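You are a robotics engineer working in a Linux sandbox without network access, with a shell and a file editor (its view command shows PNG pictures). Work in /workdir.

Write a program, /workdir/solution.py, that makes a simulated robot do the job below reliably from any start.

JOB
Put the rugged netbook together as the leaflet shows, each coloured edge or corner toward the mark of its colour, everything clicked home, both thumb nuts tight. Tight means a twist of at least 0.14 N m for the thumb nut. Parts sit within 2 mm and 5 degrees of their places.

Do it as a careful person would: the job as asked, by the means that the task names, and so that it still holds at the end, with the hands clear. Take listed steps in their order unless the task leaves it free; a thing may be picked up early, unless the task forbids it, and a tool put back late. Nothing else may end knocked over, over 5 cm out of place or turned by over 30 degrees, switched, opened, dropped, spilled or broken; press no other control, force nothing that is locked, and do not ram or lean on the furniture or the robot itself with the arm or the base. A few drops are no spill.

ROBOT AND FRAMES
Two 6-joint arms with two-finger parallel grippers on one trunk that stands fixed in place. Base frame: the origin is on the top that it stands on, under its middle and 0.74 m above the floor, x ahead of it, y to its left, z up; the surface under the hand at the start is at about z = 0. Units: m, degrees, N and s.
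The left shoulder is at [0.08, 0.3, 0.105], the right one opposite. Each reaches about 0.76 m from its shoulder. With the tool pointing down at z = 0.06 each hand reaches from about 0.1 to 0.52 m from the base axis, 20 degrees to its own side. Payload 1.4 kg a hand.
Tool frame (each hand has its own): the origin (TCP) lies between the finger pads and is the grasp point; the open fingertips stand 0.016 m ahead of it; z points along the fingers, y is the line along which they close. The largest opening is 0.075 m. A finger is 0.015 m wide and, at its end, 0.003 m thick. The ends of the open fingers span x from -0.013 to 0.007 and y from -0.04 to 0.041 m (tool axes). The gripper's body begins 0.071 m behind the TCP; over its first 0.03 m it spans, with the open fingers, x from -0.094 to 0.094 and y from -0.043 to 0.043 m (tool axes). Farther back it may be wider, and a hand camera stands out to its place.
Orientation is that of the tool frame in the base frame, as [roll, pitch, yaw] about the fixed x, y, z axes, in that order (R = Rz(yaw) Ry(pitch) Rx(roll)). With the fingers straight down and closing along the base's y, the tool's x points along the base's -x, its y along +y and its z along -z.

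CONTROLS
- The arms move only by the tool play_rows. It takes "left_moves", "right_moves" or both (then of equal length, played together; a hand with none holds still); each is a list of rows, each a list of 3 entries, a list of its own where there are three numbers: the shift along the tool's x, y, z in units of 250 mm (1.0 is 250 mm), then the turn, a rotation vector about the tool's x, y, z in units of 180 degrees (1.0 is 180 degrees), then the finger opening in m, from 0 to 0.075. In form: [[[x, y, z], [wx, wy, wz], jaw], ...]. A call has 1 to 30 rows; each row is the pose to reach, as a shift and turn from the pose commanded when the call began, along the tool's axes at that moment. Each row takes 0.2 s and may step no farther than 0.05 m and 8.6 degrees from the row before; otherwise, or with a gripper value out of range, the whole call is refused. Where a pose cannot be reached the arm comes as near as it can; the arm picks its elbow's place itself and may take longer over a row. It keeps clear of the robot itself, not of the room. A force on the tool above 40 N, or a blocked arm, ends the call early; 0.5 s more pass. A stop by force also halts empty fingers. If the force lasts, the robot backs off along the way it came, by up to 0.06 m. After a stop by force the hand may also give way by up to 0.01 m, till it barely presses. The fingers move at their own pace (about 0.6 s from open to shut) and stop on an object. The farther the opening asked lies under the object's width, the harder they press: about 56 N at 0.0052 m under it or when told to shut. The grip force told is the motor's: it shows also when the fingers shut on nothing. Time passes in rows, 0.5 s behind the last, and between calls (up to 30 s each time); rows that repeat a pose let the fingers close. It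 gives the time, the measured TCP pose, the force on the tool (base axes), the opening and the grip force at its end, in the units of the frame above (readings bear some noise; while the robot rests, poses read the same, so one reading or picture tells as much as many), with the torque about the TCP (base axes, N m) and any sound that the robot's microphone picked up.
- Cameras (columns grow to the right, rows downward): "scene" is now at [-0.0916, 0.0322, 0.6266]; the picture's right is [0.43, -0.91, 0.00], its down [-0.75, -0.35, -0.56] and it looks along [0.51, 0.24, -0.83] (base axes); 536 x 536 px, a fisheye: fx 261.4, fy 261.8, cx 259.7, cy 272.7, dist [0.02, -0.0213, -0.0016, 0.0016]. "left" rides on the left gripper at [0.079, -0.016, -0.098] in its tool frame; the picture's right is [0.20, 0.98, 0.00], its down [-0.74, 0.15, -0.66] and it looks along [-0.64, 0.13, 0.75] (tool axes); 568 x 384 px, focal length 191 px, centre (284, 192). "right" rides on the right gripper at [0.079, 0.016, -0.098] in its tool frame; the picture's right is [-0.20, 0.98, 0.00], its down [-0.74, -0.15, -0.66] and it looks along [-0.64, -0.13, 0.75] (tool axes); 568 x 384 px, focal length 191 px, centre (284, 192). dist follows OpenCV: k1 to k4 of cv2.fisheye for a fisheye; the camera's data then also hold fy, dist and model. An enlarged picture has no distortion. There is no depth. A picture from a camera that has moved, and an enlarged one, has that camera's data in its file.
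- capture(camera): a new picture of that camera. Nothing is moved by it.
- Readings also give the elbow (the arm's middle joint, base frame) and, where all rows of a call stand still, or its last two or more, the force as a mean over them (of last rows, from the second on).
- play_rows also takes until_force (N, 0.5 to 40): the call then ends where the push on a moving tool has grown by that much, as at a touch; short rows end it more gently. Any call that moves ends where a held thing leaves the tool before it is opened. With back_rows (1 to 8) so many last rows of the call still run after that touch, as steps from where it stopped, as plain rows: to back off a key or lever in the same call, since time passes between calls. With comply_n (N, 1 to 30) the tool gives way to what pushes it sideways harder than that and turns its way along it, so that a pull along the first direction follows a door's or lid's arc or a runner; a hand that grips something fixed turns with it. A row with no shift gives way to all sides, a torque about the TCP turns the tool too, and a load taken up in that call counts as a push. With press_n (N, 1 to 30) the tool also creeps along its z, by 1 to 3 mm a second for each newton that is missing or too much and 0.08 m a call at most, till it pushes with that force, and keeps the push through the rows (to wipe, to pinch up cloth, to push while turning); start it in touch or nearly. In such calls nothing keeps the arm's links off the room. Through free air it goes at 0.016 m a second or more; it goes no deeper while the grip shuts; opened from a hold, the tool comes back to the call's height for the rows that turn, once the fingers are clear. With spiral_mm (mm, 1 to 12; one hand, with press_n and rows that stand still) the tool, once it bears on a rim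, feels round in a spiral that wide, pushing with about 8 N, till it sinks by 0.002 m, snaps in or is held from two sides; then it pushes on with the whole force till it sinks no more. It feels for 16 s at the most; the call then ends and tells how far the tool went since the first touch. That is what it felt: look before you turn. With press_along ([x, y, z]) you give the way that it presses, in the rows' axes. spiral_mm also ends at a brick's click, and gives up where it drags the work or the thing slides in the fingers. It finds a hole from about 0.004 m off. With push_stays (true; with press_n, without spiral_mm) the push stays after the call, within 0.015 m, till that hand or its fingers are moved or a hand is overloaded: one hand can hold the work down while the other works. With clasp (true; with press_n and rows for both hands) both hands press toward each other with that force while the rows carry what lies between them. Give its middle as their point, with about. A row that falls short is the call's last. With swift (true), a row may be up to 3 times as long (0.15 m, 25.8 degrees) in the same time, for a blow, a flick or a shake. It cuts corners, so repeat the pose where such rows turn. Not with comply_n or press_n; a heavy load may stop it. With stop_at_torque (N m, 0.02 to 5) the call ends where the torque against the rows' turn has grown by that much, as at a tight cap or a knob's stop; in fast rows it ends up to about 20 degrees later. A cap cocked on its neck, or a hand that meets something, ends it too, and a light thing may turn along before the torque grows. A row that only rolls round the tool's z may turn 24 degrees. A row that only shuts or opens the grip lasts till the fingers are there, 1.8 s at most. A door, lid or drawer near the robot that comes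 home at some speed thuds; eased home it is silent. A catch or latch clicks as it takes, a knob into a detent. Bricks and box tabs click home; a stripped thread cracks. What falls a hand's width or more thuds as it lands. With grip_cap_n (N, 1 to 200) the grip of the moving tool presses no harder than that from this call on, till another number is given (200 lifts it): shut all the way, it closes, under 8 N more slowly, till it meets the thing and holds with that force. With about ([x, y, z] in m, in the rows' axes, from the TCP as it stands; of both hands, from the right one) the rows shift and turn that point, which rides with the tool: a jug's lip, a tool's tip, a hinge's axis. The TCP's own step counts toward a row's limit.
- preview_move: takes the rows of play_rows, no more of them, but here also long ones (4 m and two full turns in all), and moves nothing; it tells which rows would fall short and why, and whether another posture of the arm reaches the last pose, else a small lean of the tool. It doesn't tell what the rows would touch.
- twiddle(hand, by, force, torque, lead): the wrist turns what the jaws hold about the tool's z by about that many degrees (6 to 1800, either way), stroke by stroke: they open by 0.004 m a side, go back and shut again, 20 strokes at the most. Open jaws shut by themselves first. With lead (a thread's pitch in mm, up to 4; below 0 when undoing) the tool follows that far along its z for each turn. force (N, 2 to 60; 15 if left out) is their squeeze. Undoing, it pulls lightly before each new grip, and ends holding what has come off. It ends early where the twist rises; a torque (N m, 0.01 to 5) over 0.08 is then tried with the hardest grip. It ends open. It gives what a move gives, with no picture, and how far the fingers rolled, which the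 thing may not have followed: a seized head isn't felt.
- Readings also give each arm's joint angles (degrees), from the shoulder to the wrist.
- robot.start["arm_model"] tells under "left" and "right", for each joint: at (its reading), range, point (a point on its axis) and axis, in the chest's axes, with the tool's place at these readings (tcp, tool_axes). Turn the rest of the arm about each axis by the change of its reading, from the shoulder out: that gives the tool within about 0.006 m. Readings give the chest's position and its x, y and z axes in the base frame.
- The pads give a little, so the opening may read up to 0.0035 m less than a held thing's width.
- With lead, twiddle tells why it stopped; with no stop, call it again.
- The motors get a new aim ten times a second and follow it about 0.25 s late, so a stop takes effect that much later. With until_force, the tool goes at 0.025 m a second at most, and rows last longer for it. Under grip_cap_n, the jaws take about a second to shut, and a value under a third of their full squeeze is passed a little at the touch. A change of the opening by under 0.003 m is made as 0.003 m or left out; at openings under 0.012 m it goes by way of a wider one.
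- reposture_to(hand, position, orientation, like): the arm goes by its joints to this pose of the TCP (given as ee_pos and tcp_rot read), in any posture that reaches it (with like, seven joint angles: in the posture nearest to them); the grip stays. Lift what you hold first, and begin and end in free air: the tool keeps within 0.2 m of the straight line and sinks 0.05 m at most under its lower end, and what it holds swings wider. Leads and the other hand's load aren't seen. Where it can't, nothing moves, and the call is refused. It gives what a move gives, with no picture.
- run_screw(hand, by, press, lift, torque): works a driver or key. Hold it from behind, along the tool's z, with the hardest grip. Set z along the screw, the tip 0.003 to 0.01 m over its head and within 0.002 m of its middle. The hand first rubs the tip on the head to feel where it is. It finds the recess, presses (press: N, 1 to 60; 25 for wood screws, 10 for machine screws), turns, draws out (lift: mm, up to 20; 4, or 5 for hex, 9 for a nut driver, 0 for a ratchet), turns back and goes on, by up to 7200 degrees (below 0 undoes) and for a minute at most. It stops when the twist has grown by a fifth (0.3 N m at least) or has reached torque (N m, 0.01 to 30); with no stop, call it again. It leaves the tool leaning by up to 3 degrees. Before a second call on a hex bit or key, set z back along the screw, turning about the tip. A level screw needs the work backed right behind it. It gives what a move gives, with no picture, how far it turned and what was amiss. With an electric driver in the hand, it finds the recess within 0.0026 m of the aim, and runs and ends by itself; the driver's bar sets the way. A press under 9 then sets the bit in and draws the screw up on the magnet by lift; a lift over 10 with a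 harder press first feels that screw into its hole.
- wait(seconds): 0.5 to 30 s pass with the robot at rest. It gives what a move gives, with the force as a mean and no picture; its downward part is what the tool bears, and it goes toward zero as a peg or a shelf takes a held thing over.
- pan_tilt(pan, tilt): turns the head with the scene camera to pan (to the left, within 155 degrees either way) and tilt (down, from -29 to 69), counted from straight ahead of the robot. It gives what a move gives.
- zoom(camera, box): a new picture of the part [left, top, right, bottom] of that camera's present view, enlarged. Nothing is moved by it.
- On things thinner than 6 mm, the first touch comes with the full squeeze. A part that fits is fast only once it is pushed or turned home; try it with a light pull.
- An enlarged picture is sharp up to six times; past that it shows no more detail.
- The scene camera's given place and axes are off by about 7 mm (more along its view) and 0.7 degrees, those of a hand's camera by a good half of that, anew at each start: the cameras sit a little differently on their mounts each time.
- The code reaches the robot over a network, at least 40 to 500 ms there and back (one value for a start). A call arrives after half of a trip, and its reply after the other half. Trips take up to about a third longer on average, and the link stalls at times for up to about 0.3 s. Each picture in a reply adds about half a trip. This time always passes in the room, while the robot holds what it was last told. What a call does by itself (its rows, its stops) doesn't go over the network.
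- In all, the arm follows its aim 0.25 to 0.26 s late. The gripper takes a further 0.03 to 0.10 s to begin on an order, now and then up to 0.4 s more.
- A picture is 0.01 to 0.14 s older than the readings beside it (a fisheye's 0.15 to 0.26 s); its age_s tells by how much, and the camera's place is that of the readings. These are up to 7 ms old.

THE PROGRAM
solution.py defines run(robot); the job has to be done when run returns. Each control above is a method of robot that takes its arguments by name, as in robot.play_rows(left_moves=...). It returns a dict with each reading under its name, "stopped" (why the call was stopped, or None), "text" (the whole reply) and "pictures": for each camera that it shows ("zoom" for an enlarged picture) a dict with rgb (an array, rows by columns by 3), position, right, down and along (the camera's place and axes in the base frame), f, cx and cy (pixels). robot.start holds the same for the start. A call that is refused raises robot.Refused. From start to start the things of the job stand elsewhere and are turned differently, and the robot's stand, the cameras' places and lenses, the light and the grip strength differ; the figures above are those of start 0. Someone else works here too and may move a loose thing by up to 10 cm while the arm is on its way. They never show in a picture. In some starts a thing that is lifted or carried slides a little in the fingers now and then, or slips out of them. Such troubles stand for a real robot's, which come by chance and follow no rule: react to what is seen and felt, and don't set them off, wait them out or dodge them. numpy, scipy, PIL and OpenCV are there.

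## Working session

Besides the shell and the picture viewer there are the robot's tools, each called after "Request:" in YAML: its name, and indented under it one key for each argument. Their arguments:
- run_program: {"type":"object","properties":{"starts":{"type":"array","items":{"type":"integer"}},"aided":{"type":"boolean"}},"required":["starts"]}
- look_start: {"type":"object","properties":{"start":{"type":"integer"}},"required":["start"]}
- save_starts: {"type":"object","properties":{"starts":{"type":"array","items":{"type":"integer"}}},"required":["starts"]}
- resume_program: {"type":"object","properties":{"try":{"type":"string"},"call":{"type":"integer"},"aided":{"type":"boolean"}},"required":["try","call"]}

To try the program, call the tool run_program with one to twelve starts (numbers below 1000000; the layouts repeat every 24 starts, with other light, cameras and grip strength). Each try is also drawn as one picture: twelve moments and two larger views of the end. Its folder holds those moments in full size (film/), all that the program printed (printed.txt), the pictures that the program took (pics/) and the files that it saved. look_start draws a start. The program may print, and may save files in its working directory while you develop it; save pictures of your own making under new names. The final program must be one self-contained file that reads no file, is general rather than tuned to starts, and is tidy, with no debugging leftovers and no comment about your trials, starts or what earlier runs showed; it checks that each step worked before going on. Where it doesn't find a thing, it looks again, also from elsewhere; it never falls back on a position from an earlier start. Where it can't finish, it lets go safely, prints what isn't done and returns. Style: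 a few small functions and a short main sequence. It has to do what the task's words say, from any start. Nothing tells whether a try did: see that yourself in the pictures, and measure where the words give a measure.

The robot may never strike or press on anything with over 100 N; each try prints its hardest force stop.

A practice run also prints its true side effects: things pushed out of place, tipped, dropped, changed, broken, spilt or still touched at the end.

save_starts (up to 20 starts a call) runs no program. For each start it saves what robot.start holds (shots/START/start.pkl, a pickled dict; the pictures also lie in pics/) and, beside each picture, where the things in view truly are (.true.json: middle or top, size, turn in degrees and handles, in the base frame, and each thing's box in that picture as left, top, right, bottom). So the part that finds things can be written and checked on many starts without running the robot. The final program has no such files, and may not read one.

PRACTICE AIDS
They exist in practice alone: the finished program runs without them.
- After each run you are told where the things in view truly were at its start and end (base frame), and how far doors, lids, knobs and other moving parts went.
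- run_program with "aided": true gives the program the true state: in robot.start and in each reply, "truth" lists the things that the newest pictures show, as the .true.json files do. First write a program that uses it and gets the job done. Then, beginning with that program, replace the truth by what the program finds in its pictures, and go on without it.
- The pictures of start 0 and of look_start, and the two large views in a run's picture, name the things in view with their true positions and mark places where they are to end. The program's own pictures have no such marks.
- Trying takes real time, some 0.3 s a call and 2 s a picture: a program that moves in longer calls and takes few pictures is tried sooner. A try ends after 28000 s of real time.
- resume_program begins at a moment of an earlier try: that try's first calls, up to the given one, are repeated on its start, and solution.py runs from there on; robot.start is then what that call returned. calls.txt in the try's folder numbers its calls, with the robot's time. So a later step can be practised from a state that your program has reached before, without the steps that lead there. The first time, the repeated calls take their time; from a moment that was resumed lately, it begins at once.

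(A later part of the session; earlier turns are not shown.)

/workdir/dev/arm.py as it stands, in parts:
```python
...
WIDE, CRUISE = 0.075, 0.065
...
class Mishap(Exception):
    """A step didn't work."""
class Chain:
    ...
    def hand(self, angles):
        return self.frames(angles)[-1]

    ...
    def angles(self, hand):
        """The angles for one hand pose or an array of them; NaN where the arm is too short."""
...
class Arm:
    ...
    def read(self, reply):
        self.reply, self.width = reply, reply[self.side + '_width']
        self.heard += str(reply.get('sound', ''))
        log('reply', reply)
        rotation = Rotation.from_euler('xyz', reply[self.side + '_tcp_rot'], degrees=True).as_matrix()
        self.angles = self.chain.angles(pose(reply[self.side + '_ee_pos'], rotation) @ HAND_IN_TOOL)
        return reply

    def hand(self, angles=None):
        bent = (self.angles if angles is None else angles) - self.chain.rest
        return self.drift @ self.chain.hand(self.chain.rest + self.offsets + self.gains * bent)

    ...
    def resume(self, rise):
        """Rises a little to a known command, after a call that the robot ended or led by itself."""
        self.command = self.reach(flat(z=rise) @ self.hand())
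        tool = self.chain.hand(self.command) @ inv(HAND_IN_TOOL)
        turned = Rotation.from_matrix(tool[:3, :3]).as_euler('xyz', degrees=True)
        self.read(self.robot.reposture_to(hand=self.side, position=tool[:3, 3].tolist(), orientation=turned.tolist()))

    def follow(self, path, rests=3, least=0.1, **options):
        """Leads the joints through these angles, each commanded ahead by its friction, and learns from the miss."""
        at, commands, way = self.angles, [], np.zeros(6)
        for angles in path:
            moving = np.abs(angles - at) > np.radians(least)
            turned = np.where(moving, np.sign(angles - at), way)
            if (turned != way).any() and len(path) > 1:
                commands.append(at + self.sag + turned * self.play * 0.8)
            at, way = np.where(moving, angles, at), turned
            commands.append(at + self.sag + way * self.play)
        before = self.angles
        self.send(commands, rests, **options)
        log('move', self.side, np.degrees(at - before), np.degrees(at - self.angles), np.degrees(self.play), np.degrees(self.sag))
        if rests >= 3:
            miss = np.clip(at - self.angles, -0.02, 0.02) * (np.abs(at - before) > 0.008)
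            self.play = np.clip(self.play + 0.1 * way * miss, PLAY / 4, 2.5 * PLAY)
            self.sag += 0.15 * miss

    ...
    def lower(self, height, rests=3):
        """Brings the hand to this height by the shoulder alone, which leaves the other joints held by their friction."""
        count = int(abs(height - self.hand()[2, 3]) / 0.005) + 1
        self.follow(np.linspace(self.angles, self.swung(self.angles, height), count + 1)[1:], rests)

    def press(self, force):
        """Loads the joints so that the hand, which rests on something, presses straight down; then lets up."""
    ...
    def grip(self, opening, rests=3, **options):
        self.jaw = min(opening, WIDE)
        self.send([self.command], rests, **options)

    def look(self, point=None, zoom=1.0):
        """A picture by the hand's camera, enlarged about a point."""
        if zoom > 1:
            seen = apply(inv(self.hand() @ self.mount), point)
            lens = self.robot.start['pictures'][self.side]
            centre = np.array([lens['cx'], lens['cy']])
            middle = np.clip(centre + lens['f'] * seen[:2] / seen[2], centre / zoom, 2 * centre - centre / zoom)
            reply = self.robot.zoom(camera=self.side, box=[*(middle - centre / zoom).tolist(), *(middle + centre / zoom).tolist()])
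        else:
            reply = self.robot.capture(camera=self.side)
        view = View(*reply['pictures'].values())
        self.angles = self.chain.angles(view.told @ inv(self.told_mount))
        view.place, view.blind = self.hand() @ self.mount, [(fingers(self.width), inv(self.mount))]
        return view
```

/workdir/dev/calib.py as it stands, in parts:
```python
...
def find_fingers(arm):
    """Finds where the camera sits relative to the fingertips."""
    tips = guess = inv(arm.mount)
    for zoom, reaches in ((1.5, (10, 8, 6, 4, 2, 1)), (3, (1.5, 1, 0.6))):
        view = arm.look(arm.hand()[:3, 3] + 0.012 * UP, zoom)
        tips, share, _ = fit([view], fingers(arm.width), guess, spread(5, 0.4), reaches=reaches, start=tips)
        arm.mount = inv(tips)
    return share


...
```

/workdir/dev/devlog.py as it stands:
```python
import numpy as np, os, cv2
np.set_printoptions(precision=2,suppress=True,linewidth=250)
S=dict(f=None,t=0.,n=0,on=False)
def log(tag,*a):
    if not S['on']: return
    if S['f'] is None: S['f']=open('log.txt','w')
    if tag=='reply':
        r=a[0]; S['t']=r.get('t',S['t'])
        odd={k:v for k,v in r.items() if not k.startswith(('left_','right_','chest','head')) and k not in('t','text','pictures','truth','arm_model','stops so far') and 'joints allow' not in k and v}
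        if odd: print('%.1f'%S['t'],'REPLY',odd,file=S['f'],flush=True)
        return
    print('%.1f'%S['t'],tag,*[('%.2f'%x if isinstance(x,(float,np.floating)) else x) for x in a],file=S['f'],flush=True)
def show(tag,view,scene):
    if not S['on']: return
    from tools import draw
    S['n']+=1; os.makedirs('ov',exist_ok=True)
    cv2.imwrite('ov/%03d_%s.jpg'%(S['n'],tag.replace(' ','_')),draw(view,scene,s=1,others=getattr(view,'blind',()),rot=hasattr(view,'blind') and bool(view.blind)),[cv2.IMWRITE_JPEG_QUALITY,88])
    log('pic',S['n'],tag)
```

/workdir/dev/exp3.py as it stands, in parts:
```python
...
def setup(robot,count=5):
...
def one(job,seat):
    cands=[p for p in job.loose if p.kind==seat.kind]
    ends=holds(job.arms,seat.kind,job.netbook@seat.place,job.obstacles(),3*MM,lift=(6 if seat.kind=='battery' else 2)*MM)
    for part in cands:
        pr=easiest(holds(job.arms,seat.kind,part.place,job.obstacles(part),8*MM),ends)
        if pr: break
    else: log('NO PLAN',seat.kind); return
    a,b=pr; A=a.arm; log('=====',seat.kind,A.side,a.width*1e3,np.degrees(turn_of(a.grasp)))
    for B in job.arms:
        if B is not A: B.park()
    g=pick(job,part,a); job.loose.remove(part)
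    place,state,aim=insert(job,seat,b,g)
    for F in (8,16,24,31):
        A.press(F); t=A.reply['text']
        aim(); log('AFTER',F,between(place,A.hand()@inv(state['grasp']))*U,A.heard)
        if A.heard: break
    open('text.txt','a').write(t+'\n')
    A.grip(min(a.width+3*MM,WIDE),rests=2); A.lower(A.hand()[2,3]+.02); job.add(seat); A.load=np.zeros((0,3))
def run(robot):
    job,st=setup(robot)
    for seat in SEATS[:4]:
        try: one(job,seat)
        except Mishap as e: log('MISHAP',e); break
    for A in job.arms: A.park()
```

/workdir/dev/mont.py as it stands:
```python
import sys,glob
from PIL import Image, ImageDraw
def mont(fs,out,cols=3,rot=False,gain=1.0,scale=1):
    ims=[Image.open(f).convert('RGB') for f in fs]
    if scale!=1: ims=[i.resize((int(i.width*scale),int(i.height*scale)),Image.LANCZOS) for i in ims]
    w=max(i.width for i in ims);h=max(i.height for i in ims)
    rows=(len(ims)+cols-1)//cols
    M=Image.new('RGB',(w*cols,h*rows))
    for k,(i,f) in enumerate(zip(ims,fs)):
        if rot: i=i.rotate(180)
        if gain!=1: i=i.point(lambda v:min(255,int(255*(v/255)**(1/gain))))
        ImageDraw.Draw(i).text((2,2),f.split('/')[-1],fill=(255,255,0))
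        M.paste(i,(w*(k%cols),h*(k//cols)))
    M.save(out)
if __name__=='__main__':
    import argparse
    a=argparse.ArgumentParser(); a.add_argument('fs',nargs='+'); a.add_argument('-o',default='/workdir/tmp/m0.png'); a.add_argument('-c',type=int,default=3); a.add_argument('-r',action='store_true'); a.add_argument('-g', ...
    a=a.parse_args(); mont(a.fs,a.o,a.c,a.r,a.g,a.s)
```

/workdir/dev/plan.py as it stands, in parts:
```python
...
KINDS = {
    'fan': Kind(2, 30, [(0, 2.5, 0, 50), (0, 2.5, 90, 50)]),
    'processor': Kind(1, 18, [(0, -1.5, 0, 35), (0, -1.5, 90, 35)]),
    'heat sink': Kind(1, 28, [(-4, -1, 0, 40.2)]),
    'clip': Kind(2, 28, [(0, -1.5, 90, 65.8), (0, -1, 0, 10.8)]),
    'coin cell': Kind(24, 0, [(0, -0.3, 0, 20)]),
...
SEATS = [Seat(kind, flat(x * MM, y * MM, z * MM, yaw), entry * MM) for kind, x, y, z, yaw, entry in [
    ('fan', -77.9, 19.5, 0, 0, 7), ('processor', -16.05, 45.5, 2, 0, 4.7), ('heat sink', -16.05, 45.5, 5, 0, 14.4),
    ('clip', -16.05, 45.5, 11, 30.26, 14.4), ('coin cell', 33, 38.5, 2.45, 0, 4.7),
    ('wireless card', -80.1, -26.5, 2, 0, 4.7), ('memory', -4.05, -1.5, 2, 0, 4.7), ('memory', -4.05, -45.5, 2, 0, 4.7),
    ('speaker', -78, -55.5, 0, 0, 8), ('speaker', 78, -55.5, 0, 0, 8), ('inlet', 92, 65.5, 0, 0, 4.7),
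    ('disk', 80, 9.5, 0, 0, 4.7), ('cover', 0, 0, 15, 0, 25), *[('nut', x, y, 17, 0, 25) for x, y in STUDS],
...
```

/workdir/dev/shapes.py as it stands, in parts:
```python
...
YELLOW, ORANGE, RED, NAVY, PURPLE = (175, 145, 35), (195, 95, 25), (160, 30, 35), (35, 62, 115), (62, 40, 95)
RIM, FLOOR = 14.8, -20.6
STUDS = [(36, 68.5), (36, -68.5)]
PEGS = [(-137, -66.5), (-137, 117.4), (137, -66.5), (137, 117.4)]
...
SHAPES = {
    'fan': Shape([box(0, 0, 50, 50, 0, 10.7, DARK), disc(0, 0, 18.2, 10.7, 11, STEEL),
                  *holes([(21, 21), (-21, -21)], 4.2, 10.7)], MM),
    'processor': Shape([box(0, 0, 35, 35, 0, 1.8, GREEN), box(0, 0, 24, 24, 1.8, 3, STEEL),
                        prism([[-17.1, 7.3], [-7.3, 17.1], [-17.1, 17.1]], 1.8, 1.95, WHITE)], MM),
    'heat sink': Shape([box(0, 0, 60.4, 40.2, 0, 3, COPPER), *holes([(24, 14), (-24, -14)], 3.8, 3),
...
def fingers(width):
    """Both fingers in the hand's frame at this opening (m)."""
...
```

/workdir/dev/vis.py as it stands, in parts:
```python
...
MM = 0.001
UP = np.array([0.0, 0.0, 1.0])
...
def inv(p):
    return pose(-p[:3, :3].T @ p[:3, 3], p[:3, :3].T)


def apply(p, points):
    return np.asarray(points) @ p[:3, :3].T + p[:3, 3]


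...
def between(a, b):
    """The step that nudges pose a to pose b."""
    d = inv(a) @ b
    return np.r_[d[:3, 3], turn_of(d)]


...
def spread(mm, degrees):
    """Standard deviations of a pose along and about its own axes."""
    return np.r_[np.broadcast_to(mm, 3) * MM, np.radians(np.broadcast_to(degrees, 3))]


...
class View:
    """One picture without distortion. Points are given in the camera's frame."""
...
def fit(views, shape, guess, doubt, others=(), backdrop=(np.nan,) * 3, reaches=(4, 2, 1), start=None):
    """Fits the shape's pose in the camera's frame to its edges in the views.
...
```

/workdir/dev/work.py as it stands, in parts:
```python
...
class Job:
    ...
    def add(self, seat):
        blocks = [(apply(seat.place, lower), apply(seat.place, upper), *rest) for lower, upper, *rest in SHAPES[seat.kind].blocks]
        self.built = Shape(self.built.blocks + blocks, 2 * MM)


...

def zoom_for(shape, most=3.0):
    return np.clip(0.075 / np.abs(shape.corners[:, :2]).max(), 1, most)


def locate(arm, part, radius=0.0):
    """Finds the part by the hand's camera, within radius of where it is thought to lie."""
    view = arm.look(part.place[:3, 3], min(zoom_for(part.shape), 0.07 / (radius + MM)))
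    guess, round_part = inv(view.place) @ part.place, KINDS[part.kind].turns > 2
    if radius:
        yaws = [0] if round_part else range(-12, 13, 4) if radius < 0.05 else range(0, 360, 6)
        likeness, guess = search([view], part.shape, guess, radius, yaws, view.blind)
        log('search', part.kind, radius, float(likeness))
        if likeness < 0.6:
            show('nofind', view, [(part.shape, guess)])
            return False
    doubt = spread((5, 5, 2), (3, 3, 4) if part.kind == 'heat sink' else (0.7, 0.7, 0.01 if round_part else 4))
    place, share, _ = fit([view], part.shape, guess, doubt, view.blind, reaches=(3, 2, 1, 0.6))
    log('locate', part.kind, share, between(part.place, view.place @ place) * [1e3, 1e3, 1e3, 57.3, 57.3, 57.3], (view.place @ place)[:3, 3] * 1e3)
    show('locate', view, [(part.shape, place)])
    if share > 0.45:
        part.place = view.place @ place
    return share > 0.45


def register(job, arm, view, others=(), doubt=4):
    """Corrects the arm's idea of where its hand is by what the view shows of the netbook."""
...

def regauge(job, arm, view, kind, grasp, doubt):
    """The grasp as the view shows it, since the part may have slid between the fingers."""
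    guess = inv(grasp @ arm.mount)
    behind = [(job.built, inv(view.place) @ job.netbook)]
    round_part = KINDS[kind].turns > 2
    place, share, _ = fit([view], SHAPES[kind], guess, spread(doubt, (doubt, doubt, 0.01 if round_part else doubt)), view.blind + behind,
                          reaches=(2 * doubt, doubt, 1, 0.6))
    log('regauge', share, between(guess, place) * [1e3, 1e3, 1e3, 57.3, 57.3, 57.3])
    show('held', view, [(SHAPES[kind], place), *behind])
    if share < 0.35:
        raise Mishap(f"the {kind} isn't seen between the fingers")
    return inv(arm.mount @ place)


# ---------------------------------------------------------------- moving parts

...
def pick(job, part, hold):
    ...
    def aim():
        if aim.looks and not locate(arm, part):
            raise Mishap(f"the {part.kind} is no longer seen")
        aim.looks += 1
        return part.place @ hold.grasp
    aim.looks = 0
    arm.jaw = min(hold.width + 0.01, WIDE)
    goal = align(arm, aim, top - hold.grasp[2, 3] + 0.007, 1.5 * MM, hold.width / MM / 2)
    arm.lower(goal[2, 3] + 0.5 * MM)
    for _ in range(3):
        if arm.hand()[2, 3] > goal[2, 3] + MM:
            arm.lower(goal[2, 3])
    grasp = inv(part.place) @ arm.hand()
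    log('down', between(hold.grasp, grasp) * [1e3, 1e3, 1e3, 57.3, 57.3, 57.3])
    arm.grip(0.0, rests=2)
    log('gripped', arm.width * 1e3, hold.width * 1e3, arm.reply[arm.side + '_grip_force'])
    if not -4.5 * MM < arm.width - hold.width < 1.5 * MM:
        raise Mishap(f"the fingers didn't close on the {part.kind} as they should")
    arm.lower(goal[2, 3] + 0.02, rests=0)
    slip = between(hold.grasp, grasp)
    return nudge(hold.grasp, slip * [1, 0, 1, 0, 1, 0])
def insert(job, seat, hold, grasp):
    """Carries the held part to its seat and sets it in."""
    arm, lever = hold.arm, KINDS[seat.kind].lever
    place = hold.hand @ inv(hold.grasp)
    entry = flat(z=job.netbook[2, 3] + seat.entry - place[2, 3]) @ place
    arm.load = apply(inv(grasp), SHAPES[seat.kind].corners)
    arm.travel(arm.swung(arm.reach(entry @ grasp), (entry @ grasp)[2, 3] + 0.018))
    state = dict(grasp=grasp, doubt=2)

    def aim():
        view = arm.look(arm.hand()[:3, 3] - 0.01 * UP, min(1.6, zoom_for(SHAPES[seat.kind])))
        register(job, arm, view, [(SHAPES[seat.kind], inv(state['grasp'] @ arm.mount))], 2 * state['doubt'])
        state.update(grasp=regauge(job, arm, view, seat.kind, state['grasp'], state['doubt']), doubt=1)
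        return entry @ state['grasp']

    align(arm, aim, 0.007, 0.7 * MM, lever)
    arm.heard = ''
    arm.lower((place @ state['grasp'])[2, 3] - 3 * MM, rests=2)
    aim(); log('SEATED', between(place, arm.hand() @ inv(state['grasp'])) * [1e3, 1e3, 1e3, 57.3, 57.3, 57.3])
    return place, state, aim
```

```bash
cd /workdir; R=runs/014_start3/ov; python dev/mont.py $R/003* $R/006* $R/011* $R/014* $R/018* $R/023* $R/024* $R/025* -s 0.92
```

```text
(no output)
```

View /workdir/tmp/m0.png

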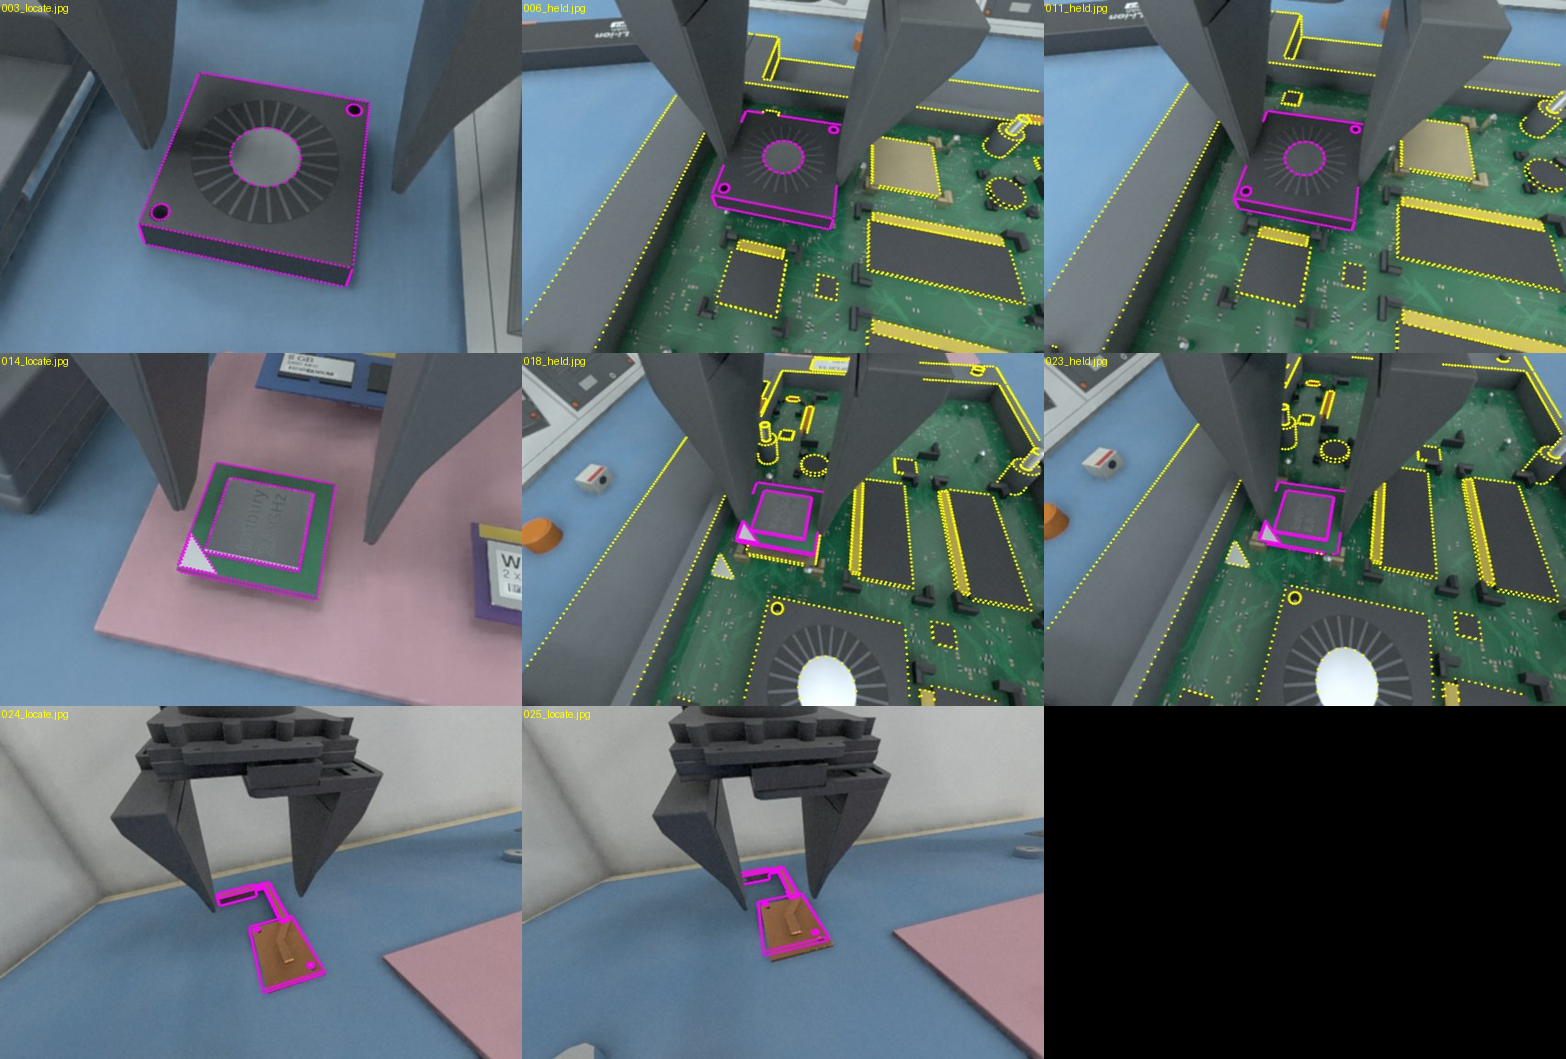

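```bash
cd /workdir; python - <<'EOF'
s=open('dev/arm.py').read()
a=s.index('    def look(')
s=s[:a]+'''    def look(self, points=None, margin=0.0):
        """A picture by the hand's camera, enlarged till it just holds the points with a margin round them."""
        lens = self.robot.start['pictures'][self.side]
        centre = half = middle = np.array([lens['cx'], lens['cy']])
        if points is not None:
            seen = apply(inv(self.hand() @ self.mount), points)
            corners = centre + lens['f'] * np.r_[seen[:, :2] - margin, seen[:, :2] + margin] / np.maximum(np.tile(seen[:, 2], 2), 0.02)[:, None]
            corners = np.clip(corners, 0, 2 * centre)
            half = centre * np.clip((np.ptp(corners, axis=0) / (2 * centre)).max(), 0.2, 1)
            middle = np.clip((corners.min(0) + corners.max(0)) / 2, half, 2 * centre - half)
        if half[0] < 0.95 * centre[0]:
            reply = self.robot.zoom(camera=self.side, box=[*(middle - half).tolist(), *(middle + half).tolist()])
        else:
            reply = self.robot.capture(camera=self.side)
        view = View(*reply['pictures'].values())
        self.angles = self.chain.angles(view.told @ inv(self.told_mount))
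        view.place, view.blind = self.hand() @ self.mount, [(fingers(self.width), inv(self.mount))]
        return view
'''
s=s.replace("def follow(self, path, rests=3, least=0.1, **options):","def follow(self, path, rests=3, free=True, least=0.1, **options):").replace("        if rests >= 3:\n            miss","        if free and rests >= 3:\n            miss")
s=s.replace("count + 1)[1:], rests)","count + 1)[1:], rests, free=False)")
open('dev/arm.py','w').write(s)
s=open('dev/calib.py').read()
s=s.replace("for zoom, reaches in ((1.5, (10, 8, 6, 4, 2, 1)), (3, (1.5, 1, 0.6))):\n        view = arm.look(arm.hand()[:3, 3] + 0.012 * UP, zoom)","for margin, reaches in ((0.08, (10, 8, 6, 4, 2, 1)), (0.04, (1.5, 1, 0.6))):\n        view = arm.look([arm.hand()[:3, 3] + 0.012 * UP], margin)")
open('dev/calib.py','w').write(s)
s=open('dev/shapes.py').read()
s=s.replace("RIM, FLOOR = 14.8, -20.6","RIM, FLOOR = 14.8, -20.6\nBOARD_HEIGHT = 23.5 * MM")
open('dev/shapes.py','w').write(s)
s=open('dev/work.py').read()
a=s.index('def zoom_for'); b=s.index('def locate')
s=s[:a]+s[b:]
s=s.replace("view = arm.look(part.place[:3, 3], min(zoom_for(part.shape), 0.07 / (radius + MM)))","view = arm.look(apply(part.place, part.shape.corners), radius + 0.008)")
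s=s.replace("spread((5, 5, 2), (3","spread((5, 5, 3), (3")
a=s.index('def regauge'); b=s.index('# ---------------------------------------------------------------- moving')
s=s[:a]+'''def regauge(job, arm, view, kind, taken, grasp, reach):
    """The grasp as the view shows it, since the part may have slid between the fingers since it was taken."""
    closing = np.abs(taken[:3, 1]) > 0.7
    doubt = spread(np.where(closing, 0.5, 2.5), np.where(closing, 5, 0.8) * [1, 1, 0.01 if KINDS[kind].turns > 2 else 1])
    behind = [(job.built, inv(view.place) @ job.netbook)]
    place, share, _ = fit([view], SHAPES[kind], inv(taken @ arm.mount), doubt, view.blind + behind,
                          reaches=(reach, 0.6 * reach, 1, 0.6, 0.6), start=inv(grasp @ arm.mount))
    log('regauge', share, between(inv(taken @ arm.mount), place) * [1e3, 1e3, 1e3, 57.3, 57.3, 57.3])
    show('held', view, [(SHAPES[kind], place), *behind])
    if share < 0.35:
        raise Mishap(f"the {kind} isn't seen between the fingers")
    return inv(arm.mount @ place)


'''+s[b:]
s=s.replace('''    arm.lower(goal[2, 3] + 0.5 * MM)
    for _ in range(3):
        if arm.hand()[2, 3] > goal[2, 3] + MM:
            arm.lower(goal[2, 3])
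''','''    height = goal[2, 3] - 3 * MM * (part.kind in ('heat sink', 'cover'))
    for _ in range(3):
        arm.lower(height)
        excess = arm.hand()[2, 3] - goal[2, 3]
        if excess < 0.7 * MM:
            break
        height -= 0.7 * excess
''')
s=s.replace('''    state = dict(grasp=grasp, doubt=2)
''','''    state = dict(grasp=grasp, reach=4)
''')
s=s.replace('''        view = arm.look(arm.hand()[:3, 3] - 0.01 * UP, min(1.6, zoom_for(SHAPES[seat.kind])))
        register(job, arm, view, [(SHAPES[seat.kind], inv(state['grasp'] @ arm.mount))], 2 * state['doubt'])
        state.update(grasp=regauge(job, arm, view, seat.kind, state['grasp'], state['doubt']), doubt=1)
''','''        view = arm.look(apply(arm.hand(), arm.load), 0.05)
        register(job, arm, view, [(SHAPES[seat.kind], inv(state['grasp'] @ arm.mount))], state['reach'])
        if state['reach'] > 2:
            view = arm.look(apply(arm.hand(), arm.load), 0.008)
        state.update(grasp=regauge(job, arm, view, seat.kind, grasp, state['grasp'], state['reach']), reach=2)
''')
open('dev/work.py','w').write(s)
s=open('dev/devlog.py').read()
s=s.replace("        odd=","        open('texts.txt','a').write(r.get('text','')+'\\n\\n')\n        odd=")
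open('dev/devlog.py','w').write(s)
s=open('dev/exp3.py').read()
s=s.replace("[st%24]\n","[st%24]; N[2,3]=BOARD_HEIGHT\n")
s=s.replace("    for F in (8,16,24,31):","""    if seat.kind=='nut':
        for k in range(4):
            r=robot_.twiddle(hand=A.side,by=720,force=20,torque=.2,lead=1.0); A.read(r); log('TW',r['text'][:300].replace('\\n',' | '),A.hand()[:3,3]*1e3)
            v=A.look([place[:3,3]],.02); show('nut',v,[(SHAPES['nut'],inv(v.place)@place)])
            if r['stopped']: break
        A.jaw=.03; A.resume(.02); A.grip(.03); job.add(seat); A.load=np.zeros((0,3)); return
    for F in (12,31):""")
s=s.replace("    open('text.txt','a').write(t+'\\n')\n","""    if seat.kind!='battery':
        z=A.hand()[2,3]; A.lower(z+.006); aim(); log('PULLED',between(place,A.hand()@inv(state['grasp']))*U,A.reply[A.side+'_ft_force']); A.lower(z-.003)
""")
s=s.replace("A.lower(A.hand()[2,3]+.02); job.add","""A.lower(A.hand()[2,3]+.02)
    if seat.kind in('battery','coin cell','clip'):
        A.grip(max(a.width-.02,0)); top=place[2,3]+part.shape.corners[:,2].max(); A.lower(top-.004); A.press(31); log('TOP',(A.hand()[2,3]-top)*1e3); A.lower(top+.02); A.grip(.06)
    v=A.look(apply(place,part.shape.corners),.01); show('done',v,[(part.shape,inv(v.place)@place)])
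    job.add""")
s=s.replace("    job,st=setup(robot)\n    for seat in SEATS[:4]:","    global robot_; robot_=robot\n    job,st=setup(robot,4)\n    for seat in {3:SEATS[:4],1:SEATS[4:8],5:SEATS[8:12],18:SEATS[12:18]}[st]:")
s=s.replace("log('MISHAP',e); break","""log('MISHAP',e)
        for A in job.arms:
            if A.hand()[2,3]<.06: A.grip(min(A.width+.01,WIDE)); A.lower(A.hand()[2,3]+.03); A.load=np.zeros((0,3))""")
open('dev/exp3.py','w').write(s)
EOF
cat > dev/lg.sh <<'EOF'
#!/bin/bash
# usage: lg.sh run_dir [pattern to drop]
grep -v " pic \| move \| res \| sight \| cal \| fingers ${2:+\\|$2}" $1/log.txt | cut -c1-${W:-170}
EOF
chmod +x dev/lg.sh; cp dev/exp3.py solution.py; python -c "import solution"
```

```text
(no output)
```

Request:
run_program:
  starts: [3,1,5,18]

```text
start 3: the program ran to its end; ended at 360 s after 176 calls; force stops 0; side effects: none; picture: runs/015_start3/film.png
truly, at the start (base frame, m): processor middle [0.216, -0.066, 0.014], turned 4.0 degrees; blower fan middle [0.477, 0.242, 0.006], turned -1.0 degrees; copper heat sink middle [0.491, -0.322, 0.003], turned 94.0 degrees; slim disk middle [0.093, 0.135, 0.005], turned -62.0 degrees; charging inlet middle [0.477, 0.138, 0.006], turned 176.0 degrees; speaker middle [0.472, -0.022, 0.006], turned -165.0 degrees; speaker middle [0.588, -0.085, 0.006], turned 114.0 degrees; service cover middle [0.203, 0.516, 0.006], turned 62.0 degrees; spring clip middle [0.242, -0.249, 0.014], turned -27.0 degrees; blue memory board middle [0.284, -0.081, 0.014], turned -86.0 degrees; blue memory board middle [0.29, -0.186, 0.014], turned -86.0 degrees; wireless card middle [0.22, -0.136, 0.014], turned -86.0 degrees; coin cell middle [0.224, -0.195, 0.014], turned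 -86.0 degrees; thumb nut middle [0.198, -0.329, 0.005], turned -55.0 degrees; thumb nut middle [0.567, -0.217, 0.005], turned 173.0 degrees; netbook battery middle [0.422, 0.427, 0.01], turned 110.0 degrees
truly, at the end (base frame, m): blower fan middle [0.308, 0.228, 0.029], turned -90.0 degrees; copper heat sink middle [0.318, 0.202, 0.034], turned -85.0 degrees; slim disk middle [0.093, 0.135, 0.005], turned -62.0 degrees; charging inlet middle [0.477, 0.138, 0.006], turned 176.0 degrees; speaker middle [0.472, -0.022, 0.006], turned -165.0 degrees; speaker middle [0.588, -0.085, 0.006], turned 114.0 degrees; service cover middle [0.203, 0.516, 0.006], turned 62.0 degrees; spring clip middle [0.331, 0.171, 0.042], turned -87.0 degrees; blue memory board middle [0.284, -0.081, 0.014], turned -86.0 degrees; blue memory board middle [0.29, -0.186, 0.014], turned -86.0 degrees; wireless card middle [0.22, -0.136, 0.014], turned -86.0 degrees; coin cell middle [0.224, -0.195, 0.014], turned -86.0 degrees; thumb nut middle [0.198, -0.329, 0.005], turned -55.0 degrees; netbook battery middle [0.422, 0.427, 0.01], turned 110.0 degrees; rubber foot middle [0.48, 0.186, 0.007], turned -20.0 degrees; rubber foot middle [0.406, 0.586, 0.007], turned -72.0 degrees

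start 1: the program ran to its end; ended at 320 s after 140 calls; force stops 0; side effects: none; picture: runs/015_start1/film.png
truly, at the start (base frame, m): processor middle [0.231, -0.007, 0.014], turned -2.0 degrees; blower fan middle [0.438, 0.353, 0.006], turned -165.0 degrees; copper heat sink middle [0.461, -0.166, 0.005], turned -173.0 degrees; slim disk middle [0.445, 0.236, 0.005], turned -1.0 degrees; charging inlet middle [0.415, 0.134, 0.006], turned 32.0 degrees; speaker middle [0.494, -0.053, 0.006], turned -147.0 degrees; speaker middle [0.439, 0.075, 0.006], turned 102.0 degrees; service cover middle [0.096, 0.549, 0.006], turned -132.0 degrees; spring clip middle [0.24, -0.193, 0.014], turned -32.0 degrees; blue memory board middle [0.297, -0.03, 0.014], turned -92.0 degrees; blue memory board middle [0.294, -0.135, 0.014], turned -92.0 degrees; wireless card middle [0.229, -0.077, 0.014], turned -92.0 degrees; coin cell middle [0.227, -0.137, 0.014], turned -92.0 degrees; thumb nut middle [0.215, -0.322, 0.005], turned -86.0 degrees; thumb nut middle [0.299, -0.301, 0.005], turned 121.0 degrees; netbook battery middle [0.384, 0.547, 0.01], turned -90.0 degrees
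truly, at the end (base frame, m): processor middle [0.234, -0.01, 0.014], turned -1.0 degrees; blower fan middle [0.438, 0.353, 0.006], turned -165.0 degrees; copper heat sink middle [0.461, -0.167, 0.005], turned -173.0 degrees; slim disk middle [0.445, 0.236, 0.005], turned -1.0 degrees; charging inlet middle [0.415, 0.134, 0.006], turned 32.0 degrees; speaker middle [0.494, -0.053, 0.006], turned -147.0 degrees; speaker middle [0.439, 0.075, 0.006], turned 102.0 degrees; service cover middle [0.096, 0.549, 0.006], turned -132.0 degrees; spring clip middle [0.246, -0.195, 0.014], turned -31.0 degrees; blue memory board middle [0.24, 0.206, 0.029], turned -89.0 degrees; blue memory board middle [0.277, -0.137, 0.006], turned -88.0 degrees; wireless card middle [0.219, 0.283, 0.029], turned -89.0 degrees; thumb nut middle [0.215, -0.322, 0.005], turned -86.0 degrees; thumb nut middle [0.299, -0.301, 0.005], turned 121.0 degrees; netbook battery middle [0.384, 0.547, 0.01], turned -90.0 degrees; rubber foot middle [0.331, 0.471, 0.007], turned 179.0 degrees

start 5: the program ran to its end; ended at 312 s after 146 calls; force stops 0; side effects: none; picture: runs/015_start5/film.png
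truly, at the start (base frame, m): processor middle [0.187, -0.136, 0.014], turned 16.0 degrees; blower fan middle [0.475, 0.298, 0.006], turned -56.0 degrees; copper heat sink middle [0.347, -0.089, 0.007], turned -170.0 degrees; slim disk middle [0.479, 0.17, 0.005], turned -25.0 degrees; charging inlet middle [0.482, -0.152, 0.006], turned -1.0 degrees; speaker middle [0.482, -0.037, 0.006], turned 179.0 degrees; speaker middle [0.66, -0.229, 0.006], turned -144.0 degrees; service cover middle [0.257, 0.456, 0.006], turned 90.0 degrees; spring clip middle [0.253, -0.309, 0.014], turned -14.0 degrees; blue memory board middle [0.257, -0.136, 0.014], turned -74.0 degrees; blue memory board middle [0.286, -0.237, 0.014], turned -74.0 degrees; wireless card middle [0.207, -0.203, 0.014], turned -74.0 degrees; coin cell middle [0.223, -0.261, 0.014], turned -74.0 degrees; thumb nut middle [0.506, 0.091, 0.005], turned 54.0 degrees; thumb nut middle [0.473, 0.043, 0.005], turned 156.0 degrees; netbook battery middle [0.43, 0.451, 0.01], turned -93.0 degrees
truly, at the end (base frame, m): processor middle [0.187, -0.136, 0.014], turned 16.0 degrees; blower fan middle [0.475, 0.298, 0.006], turned -56.0 degrees; copper heat sink middle [0.347, -0.089, 0.007], turned -170.0 degrees; slim disk middle [0.297, 0.07, 0.028], turned -90.0 degrees; charging inlet middle [0.353, 0.058, 0.031], turned -91.0 degrees; speaker middle [0.233, 0.228, 0.029], turned 90.0 degrees; speaker middle [0.66, -0.229, 0.006], turned -144.0 degrees; service cover middle [0.257, 0.456, 0.006], turned 90.0 degrees; spring clip middle [0.253, -0.309, 0.014], turned -14.0 degrees; blue memory board middle [0.257, -0.136, 0.014], turned -74.0 degrees; blue memory board middle [0.286, -0.237, 0.014],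 turned -74.0 degrees; wireless card middle [0.207, -0.203, 0.014], turned -74.0 degrees; coin cell middle [0.223, -0.261, 0.014], turned -74.0 degrees; netbook battery middle [0.43, 0.451, 0.01], turned -93.0 degrees; rugged netbook middle [0.314, 0.15, 0.025], turned -90.0 degrees

start 18: the program ran to its end; ended at 416 s after 170 calls; force stops 0; side effects: fl foot1 is still touched; picture: runs/015_start18/film.png
truly, at the start (base frame, m): processor middle [0.232, -0.052, 0.014], turned -3.0 degrees; copper heat sink middle [0.492, -0.225, 0.003], turned -138.0 degrees; slim disk middle [0.475, 0.11, 0.005], turned -12.0 degrees; speaker middle [0.463, -0.049, 0.006], turned -119.0 degrees; speaker middle [0.487, 0.329, 0.006], turned 179.0 degrees; service cover middle [0.21, 0.517, 0.006], turned 76.0 degrees; spring clip middle [0.236, -0.237, 0.014], turned -34.0 degrees; blue memory board middle [0.298, -0.076, 0.014], turned -93.0 degrees; blue memory board middle [0.292, -0.181, 0.014], turned -93.0 degrees; wireless card middle [0.228, -0.122, 0.014], turned -93.0 degrees; coin cell middle [0.225, -0.182, 0.014], turned -93.0 degrees; thumb nut middle [0.318, -0.317, 0.005], turned 77.0 degrees; thumb nut middle [0.226, -0.327, 0.005], turned -11.0 degrees; netbook battery middle [0.411, 0.432, 0.01], turned -91.0 degrees; rubber foot middle [0.451, 0.292, 0.007], turned -58.0 degrees; rubber foot middle [0.359, 0.571, 0.007], turned 113.0 degrees
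truly, at the end (base frame, m): processor middle [0.232, -0.052, 0.014], turned -3.0 degrees; blower fan middle [0.619, 0.457, 0.006], turned 37.0 degrees; copper heat sink middle [0.492, -0.225, 0.003], turned -138.0 degrees; slim disk middle [0.475, 0.11, 0.005], turned -12.0 degrees; speaker middle [0.463, -0.049, 0.006], turned -119.0 degrees; speaker middle [0.487, 0.329, 0.006], turned 179.0 degrees; service cover middle [0.289, 0.151, 0.044], turned -90.0 degrees; spring clip middle [0.236, -0.237, 0.014], turned -34.0 degrees; blue memory board middle [0.298, -0.076, 0.014], turned -93.0 degrees; blue memory board middle [0.292, -0.181, 0.014], turned -93.0 degrees; wireless card middle [0.228, -0.122, 0.014], turned -93.0 degrees; coin cell middle [0.225, -0.182, 0.014], turned -93.0 degrees; thumb nut middle [0.179, 0.081, 0.005], turned -173.0 degrees; netbook battery middle [0.411, 0.432, 0.01], turned -91.0 degrees; rubber foot middle [0.335, 0.297, 0.435], turned 93.0 degrees; rubber foot middle [0.448, 0.208, 0.007], turned -97.0 degrees
```

```bash
cd /workdir; for R in $(ls -d runs/015*); do echo $R; dev/lg.sh $R " register \| locate \| align \| regauge \| search " ; done; cat runs/015*/texts.txt | grep -v "^left_\|^right_\|^chest\|^head\|^t:\|joints allow\|^$" | sort | uniq -c | cut -c1-300 | head -20
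```

```text
runs/015_start1
83.6 N [231.98 197.85  23.5 ] -88.94
83.6 ===== coin cell left 20.00 [0. 5. 0.]
126.0 down [ 1.3  -1.34  2.81 -0.81  0.02 -0.31]
127.6 gripped 18.20 20.00 51.90
147.1 MISHAP the coin cell isn't seen between the fingers
152.9 ===== wireless card left 30.00 [ 0.  0. 90.]
167.0 down [ 3.45 -0.24  1.94 -0.09 -0.32  0.26]
168.6 gripped 28.80 30.00 52.60
191.9 SEATED [ 0.29  5.66 13.28  0.22  0.46 -0.07]
194.7 pressed 12 [-1.4, 1.82, 15.83] [-0.11  0.1  -0.2   0.11  0.15  0.08]
196.1 AFTER 12 [ 0.32  5.73 13.35  0.    0.55 -0.11] 
199.6 pressed 31 [0.1, 0.68, 27.54] [ 0.12  0.89  0.47 -0.21  0.21 -0.02]
200.9 AFTER 31 [ 0.29  5.85 13.32 -0.09  0.55 -0.11] 
203.8 PULLED [ 0.45  8.35 18.93  1.63  0.19  0.01] [1.8, -0.5, 0.7]
216.6 ===== memory left 67.80 [ 0.  0. 90.]
233.1 down [ 3.3   1.69  1.73 -0.41  0.24 -0.04]
235.1 gripped 66.40 67.80 51.70
251.7 SEATED [ 1.89  4.08 11.63 -0.37 -0.61  0.54]
254.9 pressed 12 [-1.76, 0.23, 13.77] [ 0.09  0.02 -0.01  0.01  0.13  0.  ]
256.2 AFTER 12 [ 1.89  4.08 11.65 -0.35 -0.61  0.54] 
260.2 pressed 31 [-1.3, 0.06, 27.67] [ 0.04  0.88  0.5  -0.28  0.34 -0.05]
261.6 AFTER 31 [ 1.91  4.12 11.64 -0.49 -0.58  0.54] 
265.0 PULLED [ 2.63  5.49 16.72  1.06 -1.14  0.51] [2.4, -1.7, 0.6]
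277.5 ===== memory left 29.90 [  0. -15.   0.]
296.8 down [ 1.08 -1.52  1.62 -0.24  1.01 -0.08]
303.0 gripped 14.30 29.90 51.90
runs/015_start18
81.3 N [282.6  152.56  23.5 ] -89.32
81.3 ===== cover left 13.00 [0. 0. 0.]
113.3 down [-1.03 -0.16 -0.35 -0.09  0.53  0.26]
115.0 gripped 13.30 13.00 50.10
137.6 SEATED [-0.46 -0.66  0.89 -0.37 -0.08  0.05]
141.0 pressed 12 [0.28, 0.54, 11.22] [ 0.13  0.36 -0.1  -0.26 -0.37 -0.09]
142.5 AFTER 12 [-0.3  -0.72 -0.12  0.02  0.15  0.02] 
146.3 pressed 31 [-2.1, 1.61, 26.62] [ 0.06  1.05  0.1  -0.39 -0.58 -0.07]
147.8 AFTER 31 [-0.69 -0.95  0.32 -0.07  0.27  0.11] 
151.2 PULLED [ 0.11 -0.47  1.17  0.32 -0.09  0.24] [2.7, -1.8, -2.6]
163.7 ===== nut right 19.60 [ 0. 15.  0.]
197.2 down [-0.65 -0.12  1.3   0.14  0.88  0.09]
198.8 gripped 18.90 19.60 50.00
216.5 SEATED [ 1.55 -0.71  4.09  0.28 -0.92 -0.13]
219.9 REPLY {'stopped': 'the wrist has no room to roll'}
219.9 TW t: 219.9 | left_ee_pos: [0.3243, 0.3036, 0.4428] | left_tcp_rot: [-15.3, 89.5, -14.4] | left_ft_force: [0.1, -0.2, 0.6] | left_mean force: [-0.16, 0.07, 1.07] | 
228.4 ===== nut right 19.60 [0. 0. 0.]
243.5 down [ 0.88  0.67  0.08  0.19 -0.13  0.01]
245.1 gripped 18.90 19.60 49.50
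265.7 SEATED [-0.58  0.    7.27  0.18 -1.05  0.02]
283.0 REPLY {'stopped': 'the grip shut on nothing'}
283.0 TW t: 283.0 | left_ee_pos: [0.325, 0.3039, 0.4419] | left_tcp_rot: [-27.2, 89.5, -26.2] | left_ft_force: [-0.3, 0.5, 1.2] | left_mean force: [-0.08, 0.05, 0.1] | le
291.5 NO PLAN battery
291.5 ===== foot left 18.00 [0. 0. 0.]
321.2 down [-0.99 -1.12  1.22 -0.16  0.35  0.12]
322.9 gripped 14.10 18.00 50.10
350.7 SEATED [-1.19  0.    2.41  0.13 -0.61 -0.18]
353.9 pressed 12 [-1.63, 1.34, 11.9] [ 0.05  0.07  0.01 -0.12 -0.07 -0.08]
355.5 AFTER 12 [-1.1   0.04  2.19  0.09 -0.69 -0.17] 
359.3 pressed 31 [0.06, 1.25, 25.93] [ 0.02  0.75  0.21 -0.31  0.03 -0.02]
360.8 AFTER 31 [-0.55  0.11  0.77  0.07  0.85 -0.19] 
363.9 PULLED [ 1.5  -0.07  7.76 -0.09 -2.89 -0.18] [0.9, -1.2, -0.6]
371.5 ===== foot left 18.00 [0. 0. 0.]
394.4 down [ 1.96  1.16 -1.2   0.07  0.47 -0.04]
396.0 gripped 14.10 18.00 50.50
404.3 MISHAP the foot isn't seen between the fingers
runs/015_start3
77.7 N [278.11 152.58  23.5 ] -89.16
77.7 ===== fan left 50.00 [ 0.  0. 90.]
112.2 down [ 0.15 -0.8  -0.34 -0.34 -0.15  0.04]
113.7 gripped 48.80 50.00 53.10
130.8 SEATED [ 0.11  0.17  0.27 -1.3  -0.36  0.  ]
133.6 pressed 12 [-1.24, 0.69, 11.17] [ 0.01  0.1   0.03 -0.31  0.19  0.04]
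134.9 AFTER 12 [ 0.11  0.22  0.22 -1.28 -0.38 -0.02] 
138.2 pressed 31 [-0.56, -0.1, 27.55] [ 0.04  0.91  0.53 -0.71  0.14 -0.04]
139.5 AFTER 31 [ 0.03  0.19 -0.55  0.39 -0.44 -0.  ] 
142.3 PULLED [ 0.04  0.79  3.91  1.18 -0.62  0.01] [1.5, 0.1, -1.6]
153.5 ===== processor left 35.00 [0. 0. 0.]
168.6 down [ 1.53  0.37  0.65  0.11 -0.11  0.14]
170.1 gripped 33.70 35.00 53.20
191.5 SEATED [-0.47 -0.22  0.95  0.43  0.46 -0.12]
194.2 pressed 12 [-2.05, 1.48, 11.51] [ 0.11  0.44  0.09 -0.26 -0.41 -0.19]
195.5 AFTER 12 [-0.03 -0.11  0.01  0.3  -0.02 -0.1 ] 
198.6 pressed 31 [-0.78, -0.2, 26.55] [ 0.13  1.43  0.2  -0.02 -0.71 -0.07]
199.9 AFTER 31 [-0.08  0.05 -0.09  0.13 -0.44 -0.04] 
202.6 PULLED [ 0.27  0.63  3.06  0.64 -0.48  0.03] [1.8, -2.3, -0.9]
213.6 ===== heat sink right 40.20 [ 38.96  -0.   175.73]
248.3 down [ 2.59 -0.53  0.1  -0.22  0.02 -0.26]
249.8 gripped 38.90 40.20 53.00
278.9 SEATED [ 2.17 -0.74  8.52  0.12 -0.21 -0.07]
282.0 pressed 12 [-0.21, -1.73, 13.17] [-0.07  0.35 -0.23  0.15 -0.07  0.24]
283.3 AFTER 12 [ 2.13 -0.73  8.54  0.21 -0.14 -0.1 ] 
286.6 REPLY {'stopped': 'stopped in row 8 (right hand): the arm was blocked; the commanded pose is now the measured one', 'stopped in row 8 (right hand)': 'the arm was bl
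287.5 MISHAP the right arm was stopped: stopped in row 8 (right hand): the arm was blocked; the commanded pose is now the measured one
292.3 ===== clip right 10.80 [-23.49   0.   178.46]
308.4 down [ 0.08 -1.53 -0.29  0.84 -0.32  0.26]
310.0 gripped 10.00 10.80 53.00
334.4 SEATED [ 0.55 -1.33 11.02 -1.17 -0.68  0.42]
337.3 pressed 12 [-3.5, -3.57, 11.2] [ 0.13  0.14  0.37 -0.02 -0.36 -0.02]
338.6 AFTER 12 [ 1.31 -2.14 10.78 -1.11 -0.77  0.42] 
341.9 REPLY {'stopped': 'stopped in row 9 (right hand): the arm was blocked; the commanded pose is now the measured one', 'stopped in row 9 (right hand)': 'the arm was bl
342.8 MISHAP the right arm was stopped: stopped in row 9 (right hand): the arm was blocked; the commanded pose is now the measured one
runs/015_start5
72.3 N [282.12 157.51  23.5 ] -87.89
72.3 ===== speaker left 15.80 [  0. -25.   0.]
108.2 down [-0.88 -1.37 -0.98 -0.   -0.35 -0.22]
109.6 gripped 14.80 15.80 51.30
131.4 SEATED [ 0.54 -0.26  0.19 -2.41 -0.27  0.1 ]
134.4 pressed 12 [-2.44, -0.43, 12.7] [-0.18  0.1   0.08  0.25  0.1   0.37]
135.7 AFTER 12 [ 0.93 -0.14  0.04 -2.61 -0.61  0.23] 
139.2 pressed 31 [-1.25, -0.46, 25.45] [-0.3   0.63  0.63  0.68  0.36  0.18]
140.9 AFTER 31 [ 0.89 -0.02  0.05 -2.69 -0.78  0.3 ] 
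143.8 PULLED [ 1.67  1.17  7.38 -0.52 -1.32  0.29] [2.8, -1.6, -0.2]
156.0 ===== speaker right 15.80 [  0. -40.   0.]
178.1 MISHAP the speaker isn't where it lay
183.5 ===== inlet right 13.80 [ 11.77 -11.77  89.44]
197.3 down [ 0.36  1.72  0.63 -0.29  0.78  0.28]
198.8 gripped 12.80 13.80 50.80
216.9 SEATED [-0.22 -0.37  2.21 -0.31 -0.38  0.14]
219.3 pressed 12 [-2.66, -3.48, 12.16] [ 0.04  0.29 -0.28  0.22 -0.04 -0.06]
220.6 AFTER 12 [-0.26 -0.25  2.12 -0.34 -0.36  0.14] 
223.6 pressed 31 [1.01, 0.51, 30.3] [-0.08  1.11  0.24  0.23  0.21 -0.02]
225.3 AFTER 31 [-0.31 -0.1   1.48 -2.57 -0.12 -0.03] 
227.8 PULLED [-0.42 -0.03  1.65 -2.58 -0.05 -0.04] [-0.3, -0.9, -2.4]
238.5 ===== disk left 54.00 [ 0.  0. 90.]
263.4 down [-0.77 -0.    1.02 -0.1   0.   -0.54]
264.8 gripped 53.10 54.00 51.40
281.4 SEATED [-0.02 -0.81  0.85 -0.52  0.05  0.1 ]
284.4 pressed 12 [-1.45, 0.97, 11.68] [ 0.13  0.23  0.06 -0.12  0.19 -0.08]
285.9 AFTER 12 [ 0.12 -0.66  0.33  0.21  0.05  0.08] 
289.4 pressed 31 [-1.4, 1.36, 27.66] [-0.01  0.98  0.58 -0.33  0.28 -0.01]
290.6 AFTER 31 [ 0.22 -0.55  0.31  0.26  0.05  0.09] 
293.6 PULLED [ 0.26 -0.34  1.88  0.46 -0.05  0.04] [2.1, -0.9, -2.2]
      2 fingers rolled: 0.0
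      1 stopped in row 8 (right hand): the arm was blocked; the commanded pose is now the measured one
      1 stopped in row 9 (right hand): the arm was blocked; the commanded pose is now the measured one
      1 stopped: the grip shut on nothing
      1 stopped: the wrist has no room to roll
     20 stops so far: 1
      7 stops so far: 2
      2 strokes: 0
```

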